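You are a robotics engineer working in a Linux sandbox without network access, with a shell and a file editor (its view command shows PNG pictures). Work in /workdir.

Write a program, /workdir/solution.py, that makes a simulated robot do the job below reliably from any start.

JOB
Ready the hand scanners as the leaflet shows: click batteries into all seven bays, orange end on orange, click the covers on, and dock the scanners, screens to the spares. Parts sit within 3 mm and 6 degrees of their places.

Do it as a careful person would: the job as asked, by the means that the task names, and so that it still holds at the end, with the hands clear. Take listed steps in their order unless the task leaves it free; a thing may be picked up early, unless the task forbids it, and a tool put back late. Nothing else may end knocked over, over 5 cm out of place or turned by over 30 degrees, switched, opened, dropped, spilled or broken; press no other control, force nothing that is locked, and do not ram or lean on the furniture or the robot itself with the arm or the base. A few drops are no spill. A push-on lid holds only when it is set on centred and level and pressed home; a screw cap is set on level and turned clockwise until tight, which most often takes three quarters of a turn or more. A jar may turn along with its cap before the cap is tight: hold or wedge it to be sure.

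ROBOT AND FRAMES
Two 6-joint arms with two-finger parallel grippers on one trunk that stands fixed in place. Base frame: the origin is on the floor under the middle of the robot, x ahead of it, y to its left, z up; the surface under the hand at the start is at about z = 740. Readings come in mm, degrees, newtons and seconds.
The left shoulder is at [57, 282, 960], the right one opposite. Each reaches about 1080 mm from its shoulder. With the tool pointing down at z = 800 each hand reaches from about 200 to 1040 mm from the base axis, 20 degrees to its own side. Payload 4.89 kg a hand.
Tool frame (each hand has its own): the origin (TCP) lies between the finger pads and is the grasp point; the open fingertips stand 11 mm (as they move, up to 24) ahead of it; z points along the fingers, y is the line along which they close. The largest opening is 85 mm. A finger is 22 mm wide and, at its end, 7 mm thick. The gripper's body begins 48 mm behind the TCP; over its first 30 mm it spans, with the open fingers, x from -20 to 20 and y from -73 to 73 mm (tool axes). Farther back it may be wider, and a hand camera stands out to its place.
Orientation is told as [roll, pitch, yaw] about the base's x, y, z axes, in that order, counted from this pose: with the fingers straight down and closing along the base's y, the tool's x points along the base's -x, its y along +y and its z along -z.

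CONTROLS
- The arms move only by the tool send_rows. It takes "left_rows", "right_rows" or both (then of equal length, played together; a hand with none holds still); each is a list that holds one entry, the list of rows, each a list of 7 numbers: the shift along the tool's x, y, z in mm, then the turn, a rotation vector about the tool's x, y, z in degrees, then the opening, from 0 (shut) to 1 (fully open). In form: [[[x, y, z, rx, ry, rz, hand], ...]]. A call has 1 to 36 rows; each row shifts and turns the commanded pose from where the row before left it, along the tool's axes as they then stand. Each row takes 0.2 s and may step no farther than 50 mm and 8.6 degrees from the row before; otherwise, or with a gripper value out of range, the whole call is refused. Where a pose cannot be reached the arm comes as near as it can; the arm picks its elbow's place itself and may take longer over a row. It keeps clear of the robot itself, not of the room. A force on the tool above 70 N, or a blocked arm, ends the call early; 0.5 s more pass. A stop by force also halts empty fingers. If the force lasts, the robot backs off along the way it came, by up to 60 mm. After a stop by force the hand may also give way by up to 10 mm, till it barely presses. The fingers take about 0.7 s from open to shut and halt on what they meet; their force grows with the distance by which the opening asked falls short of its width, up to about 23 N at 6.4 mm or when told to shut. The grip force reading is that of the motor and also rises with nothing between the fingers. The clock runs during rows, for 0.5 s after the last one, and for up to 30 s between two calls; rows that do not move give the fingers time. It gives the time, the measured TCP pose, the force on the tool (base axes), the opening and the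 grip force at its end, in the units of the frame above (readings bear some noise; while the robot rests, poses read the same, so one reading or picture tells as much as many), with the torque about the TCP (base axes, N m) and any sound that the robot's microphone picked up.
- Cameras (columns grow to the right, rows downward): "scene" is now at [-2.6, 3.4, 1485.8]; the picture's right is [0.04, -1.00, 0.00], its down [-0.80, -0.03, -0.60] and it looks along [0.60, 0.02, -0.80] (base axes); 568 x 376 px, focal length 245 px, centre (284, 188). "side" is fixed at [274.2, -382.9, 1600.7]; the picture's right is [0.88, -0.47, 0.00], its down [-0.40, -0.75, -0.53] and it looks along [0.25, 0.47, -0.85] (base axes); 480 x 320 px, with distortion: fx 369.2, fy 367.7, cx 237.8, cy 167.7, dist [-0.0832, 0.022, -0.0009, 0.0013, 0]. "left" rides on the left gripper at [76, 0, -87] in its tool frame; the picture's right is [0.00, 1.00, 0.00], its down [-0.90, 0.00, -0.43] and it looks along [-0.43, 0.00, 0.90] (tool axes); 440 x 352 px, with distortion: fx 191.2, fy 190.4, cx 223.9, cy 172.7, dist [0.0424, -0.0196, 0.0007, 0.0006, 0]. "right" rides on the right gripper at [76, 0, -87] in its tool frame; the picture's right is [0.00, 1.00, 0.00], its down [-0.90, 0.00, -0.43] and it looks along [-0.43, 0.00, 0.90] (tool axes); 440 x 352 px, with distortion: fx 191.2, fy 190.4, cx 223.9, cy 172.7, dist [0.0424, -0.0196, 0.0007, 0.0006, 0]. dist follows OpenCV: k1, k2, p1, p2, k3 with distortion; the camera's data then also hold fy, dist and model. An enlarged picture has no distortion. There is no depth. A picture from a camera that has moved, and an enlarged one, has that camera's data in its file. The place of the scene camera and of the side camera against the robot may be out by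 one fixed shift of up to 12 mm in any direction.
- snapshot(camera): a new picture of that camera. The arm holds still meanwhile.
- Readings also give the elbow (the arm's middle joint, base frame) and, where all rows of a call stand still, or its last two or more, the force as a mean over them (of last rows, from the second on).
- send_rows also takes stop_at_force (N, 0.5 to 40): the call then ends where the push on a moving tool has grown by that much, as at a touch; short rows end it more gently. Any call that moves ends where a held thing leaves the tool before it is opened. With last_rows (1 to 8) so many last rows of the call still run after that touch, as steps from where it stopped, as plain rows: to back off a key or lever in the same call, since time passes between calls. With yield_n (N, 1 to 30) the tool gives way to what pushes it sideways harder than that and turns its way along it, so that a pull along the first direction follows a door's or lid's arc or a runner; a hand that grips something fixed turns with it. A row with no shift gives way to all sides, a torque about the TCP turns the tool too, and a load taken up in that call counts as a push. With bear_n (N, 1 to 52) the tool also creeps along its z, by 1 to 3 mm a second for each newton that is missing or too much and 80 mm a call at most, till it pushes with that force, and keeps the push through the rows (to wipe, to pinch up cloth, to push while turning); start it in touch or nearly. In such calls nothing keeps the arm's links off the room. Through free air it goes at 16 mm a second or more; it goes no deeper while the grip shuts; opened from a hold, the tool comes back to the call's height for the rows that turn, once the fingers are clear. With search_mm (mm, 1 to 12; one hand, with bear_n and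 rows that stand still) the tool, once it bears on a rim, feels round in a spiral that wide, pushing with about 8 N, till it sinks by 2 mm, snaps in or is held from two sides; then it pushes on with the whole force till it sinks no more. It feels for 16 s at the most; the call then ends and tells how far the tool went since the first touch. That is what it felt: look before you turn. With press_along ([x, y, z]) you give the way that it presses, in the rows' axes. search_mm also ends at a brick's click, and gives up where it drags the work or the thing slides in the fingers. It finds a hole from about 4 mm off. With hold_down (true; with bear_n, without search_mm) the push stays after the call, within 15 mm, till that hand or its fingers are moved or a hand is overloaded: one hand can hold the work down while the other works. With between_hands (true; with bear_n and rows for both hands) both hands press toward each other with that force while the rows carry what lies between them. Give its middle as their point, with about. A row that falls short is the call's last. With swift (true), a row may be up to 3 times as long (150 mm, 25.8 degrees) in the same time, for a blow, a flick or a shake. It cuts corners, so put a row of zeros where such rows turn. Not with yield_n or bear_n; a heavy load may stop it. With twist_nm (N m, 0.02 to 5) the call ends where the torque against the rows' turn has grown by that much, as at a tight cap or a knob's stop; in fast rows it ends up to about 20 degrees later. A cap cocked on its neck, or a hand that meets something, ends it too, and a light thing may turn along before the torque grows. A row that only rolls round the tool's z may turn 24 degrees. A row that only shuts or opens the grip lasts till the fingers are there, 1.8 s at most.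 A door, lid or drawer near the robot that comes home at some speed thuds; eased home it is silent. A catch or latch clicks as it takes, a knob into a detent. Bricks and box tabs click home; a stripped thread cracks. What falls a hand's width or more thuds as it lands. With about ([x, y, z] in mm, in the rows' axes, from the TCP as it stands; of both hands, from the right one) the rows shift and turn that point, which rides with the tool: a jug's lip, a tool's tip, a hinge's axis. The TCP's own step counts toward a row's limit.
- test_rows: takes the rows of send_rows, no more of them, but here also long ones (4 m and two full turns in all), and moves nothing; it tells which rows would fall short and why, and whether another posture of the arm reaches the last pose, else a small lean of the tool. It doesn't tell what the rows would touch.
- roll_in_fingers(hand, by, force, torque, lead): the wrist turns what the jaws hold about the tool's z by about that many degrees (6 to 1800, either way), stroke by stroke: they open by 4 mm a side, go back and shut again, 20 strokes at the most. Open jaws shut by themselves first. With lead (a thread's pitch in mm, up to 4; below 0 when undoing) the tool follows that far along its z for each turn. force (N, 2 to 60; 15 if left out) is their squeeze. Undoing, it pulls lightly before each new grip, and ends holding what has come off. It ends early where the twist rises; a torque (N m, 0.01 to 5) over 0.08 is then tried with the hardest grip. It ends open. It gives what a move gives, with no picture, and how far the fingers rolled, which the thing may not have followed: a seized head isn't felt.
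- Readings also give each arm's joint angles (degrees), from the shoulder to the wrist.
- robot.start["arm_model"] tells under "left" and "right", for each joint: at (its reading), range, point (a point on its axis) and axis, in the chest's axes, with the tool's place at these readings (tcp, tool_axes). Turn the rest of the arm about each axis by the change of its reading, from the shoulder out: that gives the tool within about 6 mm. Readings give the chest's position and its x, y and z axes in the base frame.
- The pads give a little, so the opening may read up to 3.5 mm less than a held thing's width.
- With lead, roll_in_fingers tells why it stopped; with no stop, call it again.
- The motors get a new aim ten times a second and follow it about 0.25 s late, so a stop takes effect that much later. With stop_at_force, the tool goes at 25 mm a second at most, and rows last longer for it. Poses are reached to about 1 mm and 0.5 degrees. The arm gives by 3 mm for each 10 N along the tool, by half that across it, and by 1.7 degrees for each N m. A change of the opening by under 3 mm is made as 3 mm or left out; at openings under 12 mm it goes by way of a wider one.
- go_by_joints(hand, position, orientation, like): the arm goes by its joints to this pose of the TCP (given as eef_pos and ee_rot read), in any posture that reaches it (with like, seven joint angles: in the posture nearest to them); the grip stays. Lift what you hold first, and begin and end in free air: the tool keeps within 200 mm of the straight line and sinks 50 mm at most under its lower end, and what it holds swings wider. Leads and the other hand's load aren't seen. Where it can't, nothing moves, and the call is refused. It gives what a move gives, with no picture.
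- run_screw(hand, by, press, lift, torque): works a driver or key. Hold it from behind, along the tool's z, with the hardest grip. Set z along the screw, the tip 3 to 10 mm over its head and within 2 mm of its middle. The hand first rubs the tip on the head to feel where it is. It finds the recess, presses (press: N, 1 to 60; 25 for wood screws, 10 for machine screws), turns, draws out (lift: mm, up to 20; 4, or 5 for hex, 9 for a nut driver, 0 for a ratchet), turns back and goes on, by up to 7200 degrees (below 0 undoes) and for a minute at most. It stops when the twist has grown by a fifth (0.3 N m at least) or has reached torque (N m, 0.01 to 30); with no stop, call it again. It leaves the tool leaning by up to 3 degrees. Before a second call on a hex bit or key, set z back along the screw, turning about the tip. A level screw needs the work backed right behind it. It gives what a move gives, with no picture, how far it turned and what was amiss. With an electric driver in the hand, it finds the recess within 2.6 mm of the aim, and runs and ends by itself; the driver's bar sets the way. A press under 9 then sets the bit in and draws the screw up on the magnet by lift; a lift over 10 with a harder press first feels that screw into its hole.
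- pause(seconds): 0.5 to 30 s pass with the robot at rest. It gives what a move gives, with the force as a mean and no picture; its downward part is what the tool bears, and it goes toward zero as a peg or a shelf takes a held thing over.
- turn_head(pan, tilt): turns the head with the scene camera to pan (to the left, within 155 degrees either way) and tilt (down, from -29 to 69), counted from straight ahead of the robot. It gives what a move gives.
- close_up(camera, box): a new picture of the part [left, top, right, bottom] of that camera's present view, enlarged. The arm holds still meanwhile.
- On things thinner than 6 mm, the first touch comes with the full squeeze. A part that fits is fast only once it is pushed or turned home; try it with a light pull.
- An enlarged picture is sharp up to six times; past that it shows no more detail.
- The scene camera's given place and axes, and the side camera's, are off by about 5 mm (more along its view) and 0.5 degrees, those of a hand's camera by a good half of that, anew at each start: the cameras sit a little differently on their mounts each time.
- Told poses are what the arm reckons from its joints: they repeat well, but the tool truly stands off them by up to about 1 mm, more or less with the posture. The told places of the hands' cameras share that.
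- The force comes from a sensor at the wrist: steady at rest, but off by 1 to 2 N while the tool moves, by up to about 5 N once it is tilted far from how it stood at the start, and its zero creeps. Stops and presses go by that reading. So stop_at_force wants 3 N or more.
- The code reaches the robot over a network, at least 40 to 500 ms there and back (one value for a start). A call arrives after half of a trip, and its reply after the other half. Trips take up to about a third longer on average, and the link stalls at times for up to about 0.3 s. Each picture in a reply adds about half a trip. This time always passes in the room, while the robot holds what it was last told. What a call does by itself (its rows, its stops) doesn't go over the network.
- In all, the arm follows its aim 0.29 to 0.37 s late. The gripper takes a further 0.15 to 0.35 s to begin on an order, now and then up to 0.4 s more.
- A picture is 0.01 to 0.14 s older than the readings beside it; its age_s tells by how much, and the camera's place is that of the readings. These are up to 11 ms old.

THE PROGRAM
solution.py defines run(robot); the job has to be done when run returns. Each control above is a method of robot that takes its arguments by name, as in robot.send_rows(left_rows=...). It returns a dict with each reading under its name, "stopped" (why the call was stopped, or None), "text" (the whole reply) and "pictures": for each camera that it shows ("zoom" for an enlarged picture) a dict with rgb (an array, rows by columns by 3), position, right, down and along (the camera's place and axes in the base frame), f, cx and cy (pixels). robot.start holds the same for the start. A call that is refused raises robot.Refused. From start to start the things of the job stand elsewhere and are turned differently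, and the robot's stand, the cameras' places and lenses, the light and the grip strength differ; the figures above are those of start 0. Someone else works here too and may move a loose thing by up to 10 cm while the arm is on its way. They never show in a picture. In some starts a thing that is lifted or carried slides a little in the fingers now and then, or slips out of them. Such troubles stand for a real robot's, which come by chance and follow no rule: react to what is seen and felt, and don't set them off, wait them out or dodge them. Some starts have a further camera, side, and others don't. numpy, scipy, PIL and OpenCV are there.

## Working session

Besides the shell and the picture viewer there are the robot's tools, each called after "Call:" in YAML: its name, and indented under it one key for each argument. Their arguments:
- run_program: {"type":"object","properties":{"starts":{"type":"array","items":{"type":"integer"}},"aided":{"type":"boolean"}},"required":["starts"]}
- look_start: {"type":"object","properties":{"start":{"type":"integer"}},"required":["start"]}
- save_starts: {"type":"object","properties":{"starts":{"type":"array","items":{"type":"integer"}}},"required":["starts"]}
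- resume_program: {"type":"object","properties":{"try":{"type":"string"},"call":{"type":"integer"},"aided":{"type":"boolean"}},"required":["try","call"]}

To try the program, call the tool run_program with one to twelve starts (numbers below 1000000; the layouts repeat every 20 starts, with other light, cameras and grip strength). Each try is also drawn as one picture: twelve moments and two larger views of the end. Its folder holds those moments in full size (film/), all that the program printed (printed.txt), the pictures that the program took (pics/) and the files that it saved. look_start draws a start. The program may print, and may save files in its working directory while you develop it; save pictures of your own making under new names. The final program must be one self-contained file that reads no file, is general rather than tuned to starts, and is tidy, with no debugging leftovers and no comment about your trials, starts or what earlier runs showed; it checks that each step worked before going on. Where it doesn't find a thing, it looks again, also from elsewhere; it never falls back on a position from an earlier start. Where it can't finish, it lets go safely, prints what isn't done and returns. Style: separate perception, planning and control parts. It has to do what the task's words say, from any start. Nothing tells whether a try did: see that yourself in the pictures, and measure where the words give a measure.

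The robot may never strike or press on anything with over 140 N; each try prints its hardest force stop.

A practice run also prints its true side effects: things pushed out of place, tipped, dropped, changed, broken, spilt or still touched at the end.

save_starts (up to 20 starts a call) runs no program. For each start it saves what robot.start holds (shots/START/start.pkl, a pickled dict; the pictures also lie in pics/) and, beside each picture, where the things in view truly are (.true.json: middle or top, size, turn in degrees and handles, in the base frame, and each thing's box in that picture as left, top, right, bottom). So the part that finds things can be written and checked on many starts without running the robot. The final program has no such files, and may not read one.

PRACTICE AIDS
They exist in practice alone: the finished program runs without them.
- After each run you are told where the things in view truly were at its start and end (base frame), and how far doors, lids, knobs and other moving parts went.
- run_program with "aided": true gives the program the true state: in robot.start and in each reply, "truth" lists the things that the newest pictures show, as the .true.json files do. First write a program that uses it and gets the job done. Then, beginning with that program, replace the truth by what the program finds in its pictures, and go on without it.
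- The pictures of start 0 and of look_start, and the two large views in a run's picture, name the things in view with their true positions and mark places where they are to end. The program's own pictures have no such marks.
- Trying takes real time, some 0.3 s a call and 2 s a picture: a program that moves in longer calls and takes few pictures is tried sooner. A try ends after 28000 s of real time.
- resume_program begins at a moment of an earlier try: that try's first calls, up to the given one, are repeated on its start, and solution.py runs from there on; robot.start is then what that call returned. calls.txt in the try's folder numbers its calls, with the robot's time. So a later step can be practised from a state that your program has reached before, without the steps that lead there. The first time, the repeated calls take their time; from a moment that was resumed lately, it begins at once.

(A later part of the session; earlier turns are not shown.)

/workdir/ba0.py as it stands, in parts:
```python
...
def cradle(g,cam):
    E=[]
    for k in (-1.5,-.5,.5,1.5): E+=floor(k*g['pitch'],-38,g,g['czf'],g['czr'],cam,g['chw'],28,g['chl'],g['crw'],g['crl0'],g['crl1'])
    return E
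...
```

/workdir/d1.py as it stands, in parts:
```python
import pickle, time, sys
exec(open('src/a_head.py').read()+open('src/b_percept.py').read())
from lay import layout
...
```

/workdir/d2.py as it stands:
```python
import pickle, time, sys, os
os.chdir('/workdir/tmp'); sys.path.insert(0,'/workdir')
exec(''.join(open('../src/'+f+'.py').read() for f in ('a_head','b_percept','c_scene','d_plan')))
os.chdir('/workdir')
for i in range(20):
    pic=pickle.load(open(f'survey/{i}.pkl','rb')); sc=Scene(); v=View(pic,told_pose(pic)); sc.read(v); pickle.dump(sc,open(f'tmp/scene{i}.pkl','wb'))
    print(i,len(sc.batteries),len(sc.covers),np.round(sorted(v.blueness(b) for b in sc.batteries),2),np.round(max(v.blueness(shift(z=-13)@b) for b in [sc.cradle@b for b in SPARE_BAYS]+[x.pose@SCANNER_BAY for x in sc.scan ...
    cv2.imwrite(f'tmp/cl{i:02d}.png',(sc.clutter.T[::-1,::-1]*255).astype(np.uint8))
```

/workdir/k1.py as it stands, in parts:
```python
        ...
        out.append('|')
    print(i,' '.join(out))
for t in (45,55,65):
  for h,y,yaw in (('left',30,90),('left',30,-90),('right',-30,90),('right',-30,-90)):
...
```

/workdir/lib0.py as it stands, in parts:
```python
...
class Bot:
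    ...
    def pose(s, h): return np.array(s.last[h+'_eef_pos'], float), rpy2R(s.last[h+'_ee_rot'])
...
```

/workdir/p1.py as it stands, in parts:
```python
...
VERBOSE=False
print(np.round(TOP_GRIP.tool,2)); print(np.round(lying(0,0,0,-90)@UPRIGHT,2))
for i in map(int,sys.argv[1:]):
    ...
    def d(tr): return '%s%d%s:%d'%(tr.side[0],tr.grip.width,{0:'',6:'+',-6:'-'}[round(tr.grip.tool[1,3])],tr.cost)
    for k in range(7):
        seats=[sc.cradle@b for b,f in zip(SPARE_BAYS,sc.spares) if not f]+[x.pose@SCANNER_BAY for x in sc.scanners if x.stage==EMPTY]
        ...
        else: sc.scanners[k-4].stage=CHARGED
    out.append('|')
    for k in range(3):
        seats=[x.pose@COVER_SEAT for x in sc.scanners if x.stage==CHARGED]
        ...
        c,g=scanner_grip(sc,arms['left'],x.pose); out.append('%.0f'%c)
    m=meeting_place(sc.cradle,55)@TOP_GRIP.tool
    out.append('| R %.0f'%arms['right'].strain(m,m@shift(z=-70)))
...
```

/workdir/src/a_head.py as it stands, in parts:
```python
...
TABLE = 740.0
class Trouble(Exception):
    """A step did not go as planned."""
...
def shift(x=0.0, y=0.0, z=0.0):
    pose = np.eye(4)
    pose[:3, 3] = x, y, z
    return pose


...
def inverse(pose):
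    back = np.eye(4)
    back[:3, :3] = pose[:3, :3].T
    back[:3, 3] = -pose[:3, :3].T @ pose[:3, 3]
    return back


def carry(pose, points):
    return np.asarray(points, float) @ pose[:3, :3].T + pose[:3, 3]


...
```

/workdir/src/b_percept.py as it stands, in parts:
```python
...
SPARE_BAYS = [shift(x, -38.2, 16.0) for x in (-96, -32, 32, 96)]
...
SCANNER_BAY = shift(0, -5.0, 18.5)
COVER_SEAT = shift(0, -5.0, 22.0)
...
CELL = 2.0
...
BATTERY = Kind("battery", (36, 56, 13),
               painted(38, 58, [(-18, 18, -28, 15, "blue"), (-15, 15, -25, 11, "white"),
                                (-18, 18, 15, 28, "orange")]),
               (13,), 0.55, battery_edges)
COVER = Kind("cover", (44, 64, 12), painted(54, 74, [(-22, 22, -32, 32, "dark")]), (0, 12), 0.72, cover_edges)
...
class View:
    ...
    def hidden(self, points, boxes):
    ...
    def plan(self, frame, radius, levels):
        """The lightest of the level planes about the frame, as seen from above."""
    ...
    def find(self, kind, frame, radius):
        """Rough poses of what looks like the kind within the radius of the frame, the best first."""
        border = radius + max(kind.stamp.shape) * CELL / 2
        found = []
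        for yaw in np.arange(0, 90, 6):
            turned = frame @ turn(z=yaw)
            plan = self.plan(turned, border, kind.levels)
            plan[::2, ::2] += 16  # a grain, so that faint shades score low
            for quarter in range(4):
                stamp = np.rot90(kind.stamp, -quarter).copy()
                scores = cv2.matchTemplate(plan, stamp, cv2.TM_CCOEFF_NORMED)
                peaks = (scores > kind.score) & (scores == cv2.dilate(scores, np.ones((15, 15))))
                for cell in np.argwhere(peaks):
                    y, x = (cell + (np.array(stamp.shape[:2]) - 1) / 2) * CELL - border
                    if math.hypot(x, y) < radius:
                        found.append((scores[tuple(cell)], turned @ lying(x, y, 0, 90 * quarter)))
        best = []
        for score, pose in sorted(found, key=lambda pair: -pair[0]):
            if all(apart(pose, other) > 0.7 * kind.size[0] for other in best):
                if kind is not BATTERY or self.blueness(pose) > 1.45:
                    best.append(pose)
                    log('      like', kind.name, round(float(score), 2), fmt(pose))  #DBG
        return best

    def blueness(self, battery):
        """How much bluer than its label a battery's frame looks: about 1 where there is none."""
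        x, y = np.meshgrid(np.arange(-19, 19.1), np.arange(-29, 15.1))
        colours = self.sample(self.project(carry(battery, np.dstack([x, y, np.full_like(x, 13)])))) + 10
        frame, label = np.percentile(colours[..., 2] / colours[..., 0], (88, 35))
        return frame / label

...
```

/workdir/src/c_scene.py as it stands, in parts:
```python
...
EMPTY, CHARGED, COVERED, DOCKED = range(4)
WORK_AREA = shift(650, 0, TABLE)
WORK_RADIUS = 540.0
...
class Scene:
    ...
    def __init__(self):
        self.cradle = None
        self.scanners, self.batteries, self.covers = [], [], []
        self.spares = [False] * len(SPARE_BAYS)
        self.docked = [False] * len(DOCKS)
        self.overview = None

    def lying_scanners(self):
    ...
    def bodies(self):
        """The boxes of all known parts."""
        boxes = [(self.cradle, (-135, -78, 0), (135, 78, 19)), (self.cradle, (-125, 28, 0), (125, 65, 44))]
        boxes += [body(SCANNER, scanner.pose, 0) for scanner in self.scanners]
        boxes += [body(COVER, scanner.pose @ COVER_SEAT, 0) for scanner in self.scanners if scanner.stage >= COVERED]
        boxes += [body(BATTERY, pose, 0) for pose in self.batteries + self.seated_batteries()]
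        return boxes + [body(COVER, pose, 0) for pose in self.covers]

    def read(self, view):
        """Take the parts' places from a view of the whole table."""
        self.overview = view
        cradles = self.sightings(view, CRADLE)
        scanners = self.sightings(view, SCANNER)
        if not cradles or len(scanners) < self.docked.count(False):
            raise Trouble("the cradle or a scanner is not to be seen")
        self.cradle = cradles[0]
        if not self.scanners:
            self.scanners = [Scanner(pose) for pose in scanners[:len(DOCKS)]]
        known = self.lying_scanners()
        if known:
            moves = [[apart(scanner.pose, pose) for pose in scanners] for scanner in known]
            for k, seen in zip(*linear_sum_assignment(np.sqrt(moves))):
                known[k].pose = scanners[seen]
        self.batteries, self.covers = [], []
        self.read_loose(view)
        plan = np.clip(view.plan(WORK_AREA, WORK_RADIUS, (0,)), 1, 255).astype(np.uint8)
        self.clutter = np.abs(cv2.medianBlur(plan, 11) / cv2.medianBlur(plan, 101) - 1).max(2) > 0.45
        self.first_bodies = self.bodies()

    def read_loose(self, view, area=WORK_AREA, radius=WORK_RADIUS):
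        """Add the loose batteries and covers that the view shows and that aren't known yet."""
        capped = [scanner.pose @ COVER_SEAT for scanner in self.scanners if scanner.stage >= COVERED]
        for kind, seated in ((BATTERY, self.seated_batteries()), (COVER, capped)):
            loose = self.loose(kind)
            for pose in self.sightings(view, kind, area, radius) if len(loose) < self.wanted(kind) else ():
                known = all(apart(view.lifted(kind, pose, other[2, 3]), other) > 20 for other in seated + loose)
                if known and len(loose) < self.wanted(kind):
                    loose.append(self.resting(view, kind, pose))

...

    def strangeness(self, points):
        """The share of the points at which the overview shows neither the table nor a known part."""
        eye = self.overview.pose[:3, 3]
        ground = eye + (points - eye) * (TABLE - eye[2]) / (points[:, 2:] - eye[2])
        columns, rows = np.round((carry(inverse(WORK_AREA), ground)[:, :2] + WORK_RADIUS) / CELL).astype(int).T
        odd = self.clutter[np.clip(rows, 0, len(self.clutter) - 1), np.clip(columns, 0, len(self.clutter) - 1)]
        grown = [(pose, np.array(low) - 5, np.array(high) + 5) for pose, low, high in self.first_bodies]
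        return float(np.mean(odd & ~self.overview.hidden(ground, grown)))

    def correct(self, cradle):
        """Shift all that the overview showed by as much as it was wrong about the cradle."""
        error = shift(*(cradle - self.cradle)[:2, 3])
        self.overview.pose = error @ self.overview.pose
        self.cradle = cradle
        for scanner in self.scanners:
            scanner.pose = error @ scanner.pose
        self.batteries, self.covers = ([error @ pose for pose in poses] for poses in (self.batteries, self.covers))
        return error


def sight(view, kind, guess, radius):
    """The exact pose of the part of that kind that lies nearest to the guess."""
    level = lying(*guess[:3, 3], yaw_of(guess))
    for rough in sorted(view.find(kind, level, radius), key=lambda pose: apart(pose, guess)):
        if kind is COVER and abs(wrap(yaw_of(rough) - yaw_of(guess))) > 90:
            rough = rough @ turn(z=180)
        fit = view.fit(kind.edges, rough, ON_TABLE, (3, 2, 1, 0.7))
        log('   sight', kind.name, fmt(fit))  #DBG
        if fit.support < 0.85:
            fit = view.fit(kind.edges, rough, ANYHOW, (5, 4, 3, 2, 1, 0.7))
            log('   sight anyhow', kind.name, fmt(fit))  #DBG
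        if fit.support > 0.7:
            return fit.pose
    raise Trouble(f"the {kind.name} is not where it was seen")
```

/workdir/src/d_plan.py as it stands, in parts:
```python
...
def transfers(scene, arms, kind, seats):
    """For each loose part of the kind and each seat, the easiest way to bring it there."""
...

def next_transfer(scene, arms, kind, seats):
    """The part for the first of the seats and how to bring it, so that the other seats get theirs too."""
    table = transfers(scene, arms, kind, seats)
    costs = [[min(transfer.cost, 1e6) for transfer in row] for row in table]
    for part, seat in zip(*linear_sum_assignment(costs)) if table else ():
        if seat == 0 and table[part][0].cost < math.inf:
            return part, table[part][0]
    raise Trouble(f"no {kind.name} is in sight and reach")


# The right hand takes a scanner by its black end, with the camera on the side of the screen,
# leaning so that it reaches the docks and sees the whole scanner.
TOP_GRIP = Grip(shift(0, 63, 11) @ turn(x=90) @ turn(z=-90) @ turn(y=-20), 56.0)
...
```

View /workdir/tmp/m.png

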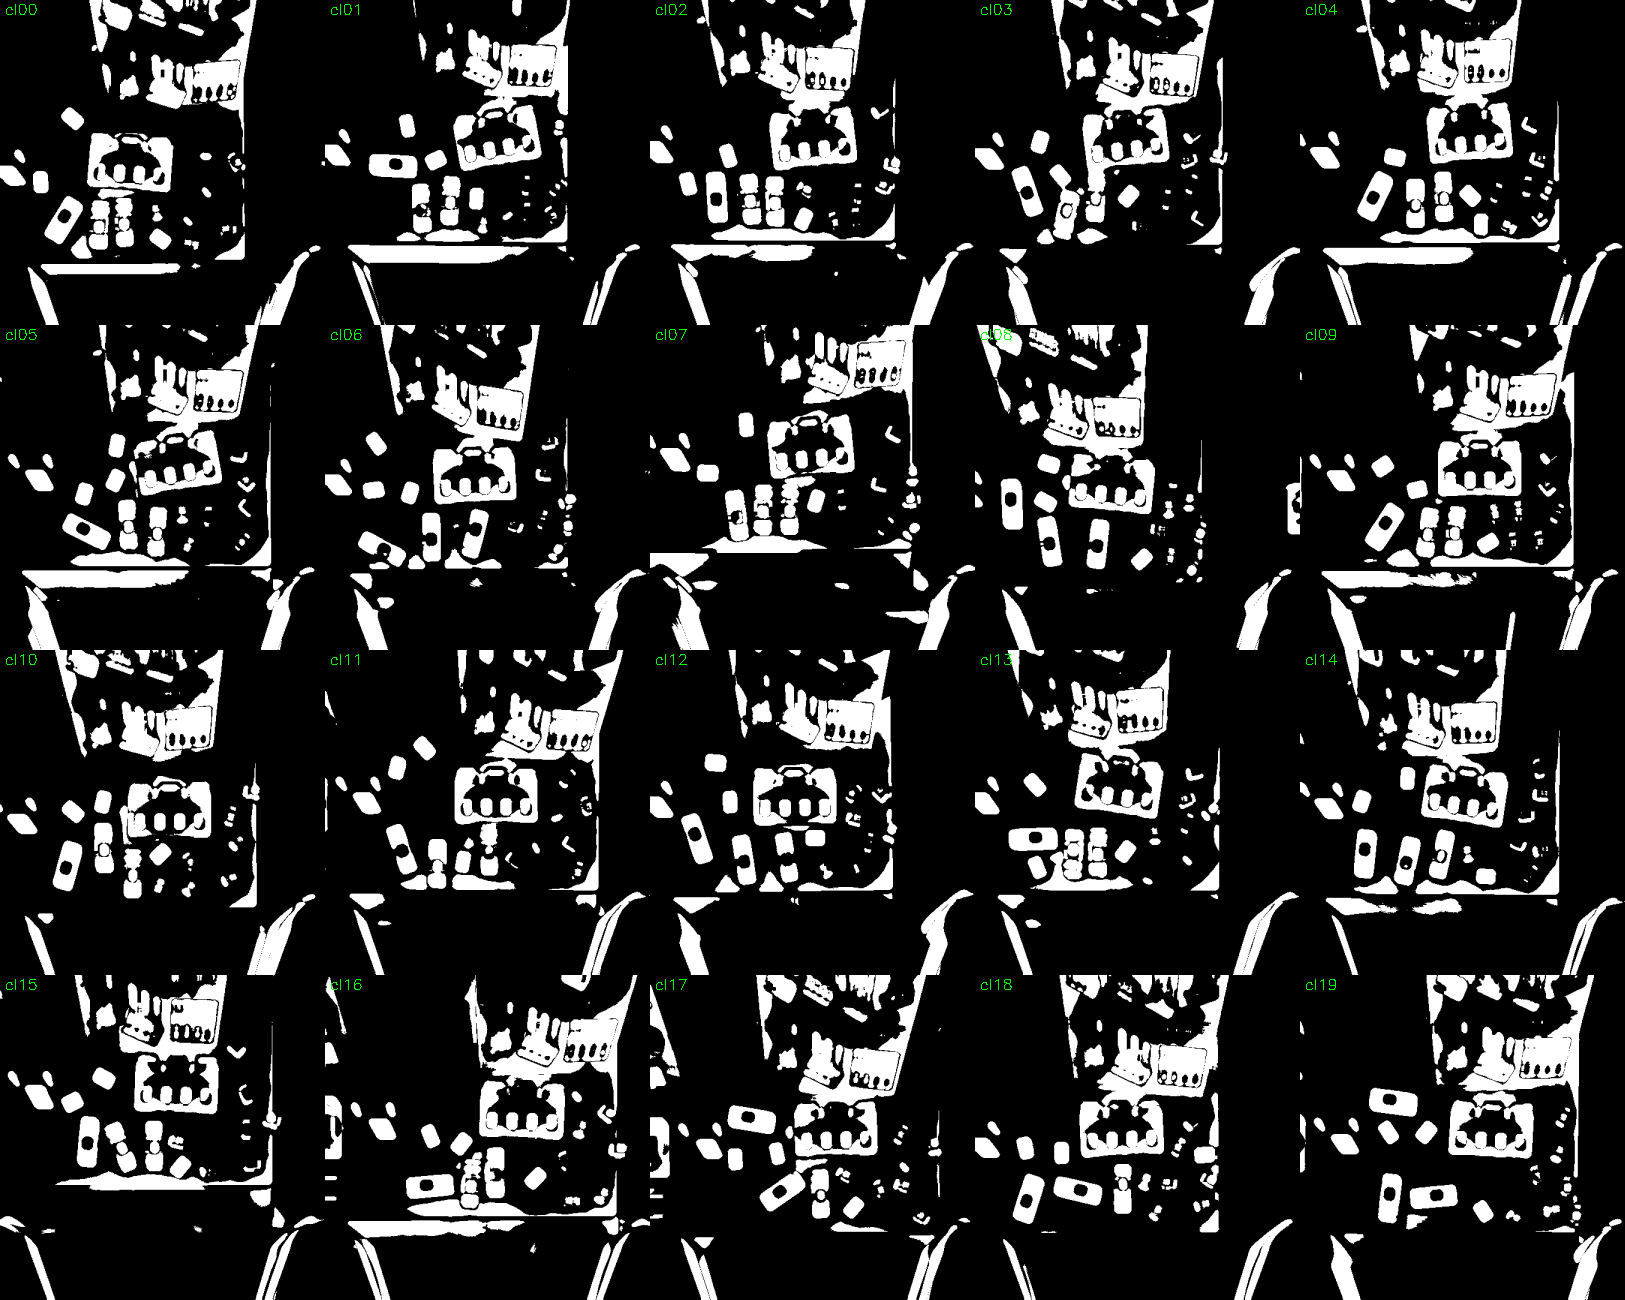

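```bash
cd /workdir && python3 - <<'EOF'
s=open('src/b_percept.py').read()
s=s.replace("self.blueness(pose) > 1.45","self.blueness(pose) > 1.3")
open('src/b_percept.py','w').write(s)
s=open('src/c_scene.py').read()
a=s.index('    def strangeness'); b=s.index('    def correct')
s=s[:a]+'''    def strangeness(self, points):
        """The share of the points at which the overview shows something dark that is no part of the job."""
        eye = self.overview.pose[:3, 3]
        ground = eye + (points - eye) * (TABLE - eye[2]) / (points[:, 2:] - eye[2])
        cells = np.round((carry(inverse(WORK_AREA), ground)[:, :2] + WORK_RADIUS) / CELL).astype(int)
        columns, rows = np.clip(cells, 0, len(self.dark) - 1).T
        return float(np.mean(self.dark[rows, columns] & ~self.overview.hidden(ground, self.shown)))

'''+s[b:]
a=s.index('        plan = np.clip'); b=s.index('    def read_loose')
s=s[:a]+'''        green = view.plan(WORK_AREA, WORK_RADIUS, (0,))[..., 1].astype(np.uint8)
        self.dark = cv2.medianBlur(green, 11) < 0.5 * cv2.medianBlur(green, 151)
        self.shown = [(pose, np.array(low) - 8, np.array(high) + 8) for pose, low, high in self.bodies()]

'''+s[b:]
s=s.replace("        self.overview = None\n","        self.overview, self.dark, self.shown = None, None, []\n")
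a=s.index('    def correct'); b=s.index('def sight(')
s=s[:a]+'''    def correct(self, cradle):
        """Shift all that the overview showed by as much as it was wrong about the cradle."""
        error = shift(*(cradle - self.cradle)[:2, 3])
        self.cradle = cradle
        for scanner in self.scanners:
            scanner.pose = error @ scanner.pose
        self.batteries, self.covers = ([error @ pose for pose in poses] for poses in (self.batteries, self.covers))
        return error


'''+s[b:]
open('src/c_scene.py','w').write(s)
s=open('src/d_plan.py').read()
a=s.index('def next_transfer'); b=s.index('# The right hand takes')
s=s[:a]+'''def next_transfer(scene, arms, kind, seats, side):
    """Which part goes to which seat next, and how: all seats get theirs, and that side's hand goes first."""
    table = transfers(scene, arms, kind, seats)
    costs = [[min(transfer.cost, 1e6) for transfer in row] for row in table]
    pairs = [(part, seat, table[part][seat]) for part, seat in zip(*linear_sum_assignment(costs))] if table else []
    pairs = [pair for pair in pairs if pair[2].cost < math.inf]
    if not pairs:
        raise Trouble(f"no {kind.name} is in sight and reach")
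    return min(pairs, key=lambda pair: (pair[2].cost > 150, pair[2].side != side, pair[2].cost))


'''+s[b:]
open('src/d_plan.py','w').write(s)
s=open('p1.py').read()
a=s.index('    for k in range(7):'); b=s.index("    out.append('|')\n    for x in")
s=s[:a]+'''    side='right'
    for k in range(7):
        who=[n for n in range(4) if not sc.spares[n]]+[x for x in sc.scanners if x.stage==EMPTY]
        seats=[sc.cradle@SPARE_BAYS[w] if isinstance(w,int) else w.pose@SCANNER_BAY for w in who]
        j,n,tr=next_transfer(sc,arms,BATTERY,seats,side); sc.batteries.pop(j); out.append(d(tr)); side=tr.side
        if isinstance(who[n],int): sc.spares[who[n]]=True
        else: who[n].stage=CHARGED
    out.append('|')
    for k in range(3):
        who=[x for x in sc.scanners if x.stage==CHARGED]
        j,n,tr=next_transfer(sc,arms,COVER,[x.pose@COVER_SEAT for x in who],side); sc.covers.pop(j); out.append(d(tr)); who[n].stage=COVERED; side=tr.side
'''+s[b:]
s=s[:s.index("    m=meeting")]+"    print(i,' '.join(out))\n"
s=s.replace("print(np.round(TOP_GRIP","#print(np.round(TOP_GRIP")
open('p1.py','w').write(s)
s=open('d2.py').read().replace('sc.clutter','sc.dark').replace("    print(i,","    0 and print(i,")
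open('d2.py','w').write(s)
EOF
python3 d2.py && python3 p1.py $(seq 0 19)
```

```text
0 r36:38 r36:39 r36:42 r36:43 r36:43 l36:33 l36:41 | l64:115 l44:119 r44:36 | 75 64 54
1 r36:24 r36:35 r36:36 r36:36 l36:31 l36:35 l36:44 | l44:29 r44:23 r44:34 | 34 25 27
2 r36:30 r36:31 r36:37 r36:38 r36:61 l36:30 l36:34 | l44:39 l44:46 r44:27 | 32 36 29
3 r36:31 r36:32 r36:37 r36:38 l36:32 l36:34 l36:59 | l44:40 r44:25 r44:43 | 35 42 30
4 r36:28 r36:28 r36:50 l36:30 l36:37 l36:40 l36:53 | l44:32 l44:40 r44:30 | 30 33 25
5 r36:23 r36:33 r36:44 r36:45 l36:29 l36:30 l36:39 | l44:40 l44:43 r44:31 | 24 27 36
6 r36:26 r36:48 r56:110 l36:33 l36:34 l36:37 l36:38 | l44:45 l44:74 r44:41 | 40 70 32
7 r36:32 r36:35 r36:44 r36:59 r36:63 l36:31 l36:43 | l44:38 l44:43 r44:23 | 30 23 26
8 r36:28 r36:34 r36:53 l36:31 l36:40 l36:41 l36:52 | l44:35 l44:56 r44:34 | 49 46 62
9 r36:35 r36:40 r36:40 r36:51 l36:27 l36:31 l36:37 | l44:29 l44:41 r44:29 | 26 37 30
10 r36:31 r36:35 r36:44 r36:45 r36:52 l36:31 l36:40 | l44:39 r44:28 r44:53 | 35 52 37
11 r36:29 r36:32 r36:43 r36:63 l36:26 l36:40 l36:44 | l44:46 l44:125 r44:23 | 37 36 26
12 r36:23 r36:53 l36:28 l36:34 l36:35 l36:37 l36:72 | l44:45 l64:93 r44:26 | 34 42 39
13 r36:31 r36:33 r36:34 r36:37 r36:41 l36:39 l36:55 | l44:38 r44:24 r44:38 | 34 38 39
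14 r36:29 r36:32 r36:34 r36:48 r36:57 l36:32 l36:38 | l44:34 l44:45 l64:95 | 44 32 39
15 r36:28 r36:36 r36:40 r36:53 l36:34 l36:51 r56:153 | l44:24 l44:29 l44:36 | 22 24 25
16 r36:29 r36:37 r36:40 r36:49 r36:49 l36:36 l36:62 | l44:26 l44:36 r44:29 | 34 69 27
17 r36:30 r36:40 r36:51 l36:26 l36:32 l36:38 l36:56 | l44:29 l64:83 r44:27 | 31 23 26
18 r36:25 r36:33 r36:44 r36:58 l36:34 l36:35 l36:38 | l44:51 r44:41 r44:44 | 44 72 35
19 r36:31 r36:55 l36:33 l36:34 l36:51 l36:51 l36:60 | l44:25 l44:40 r44:35 | 50 33 51
```

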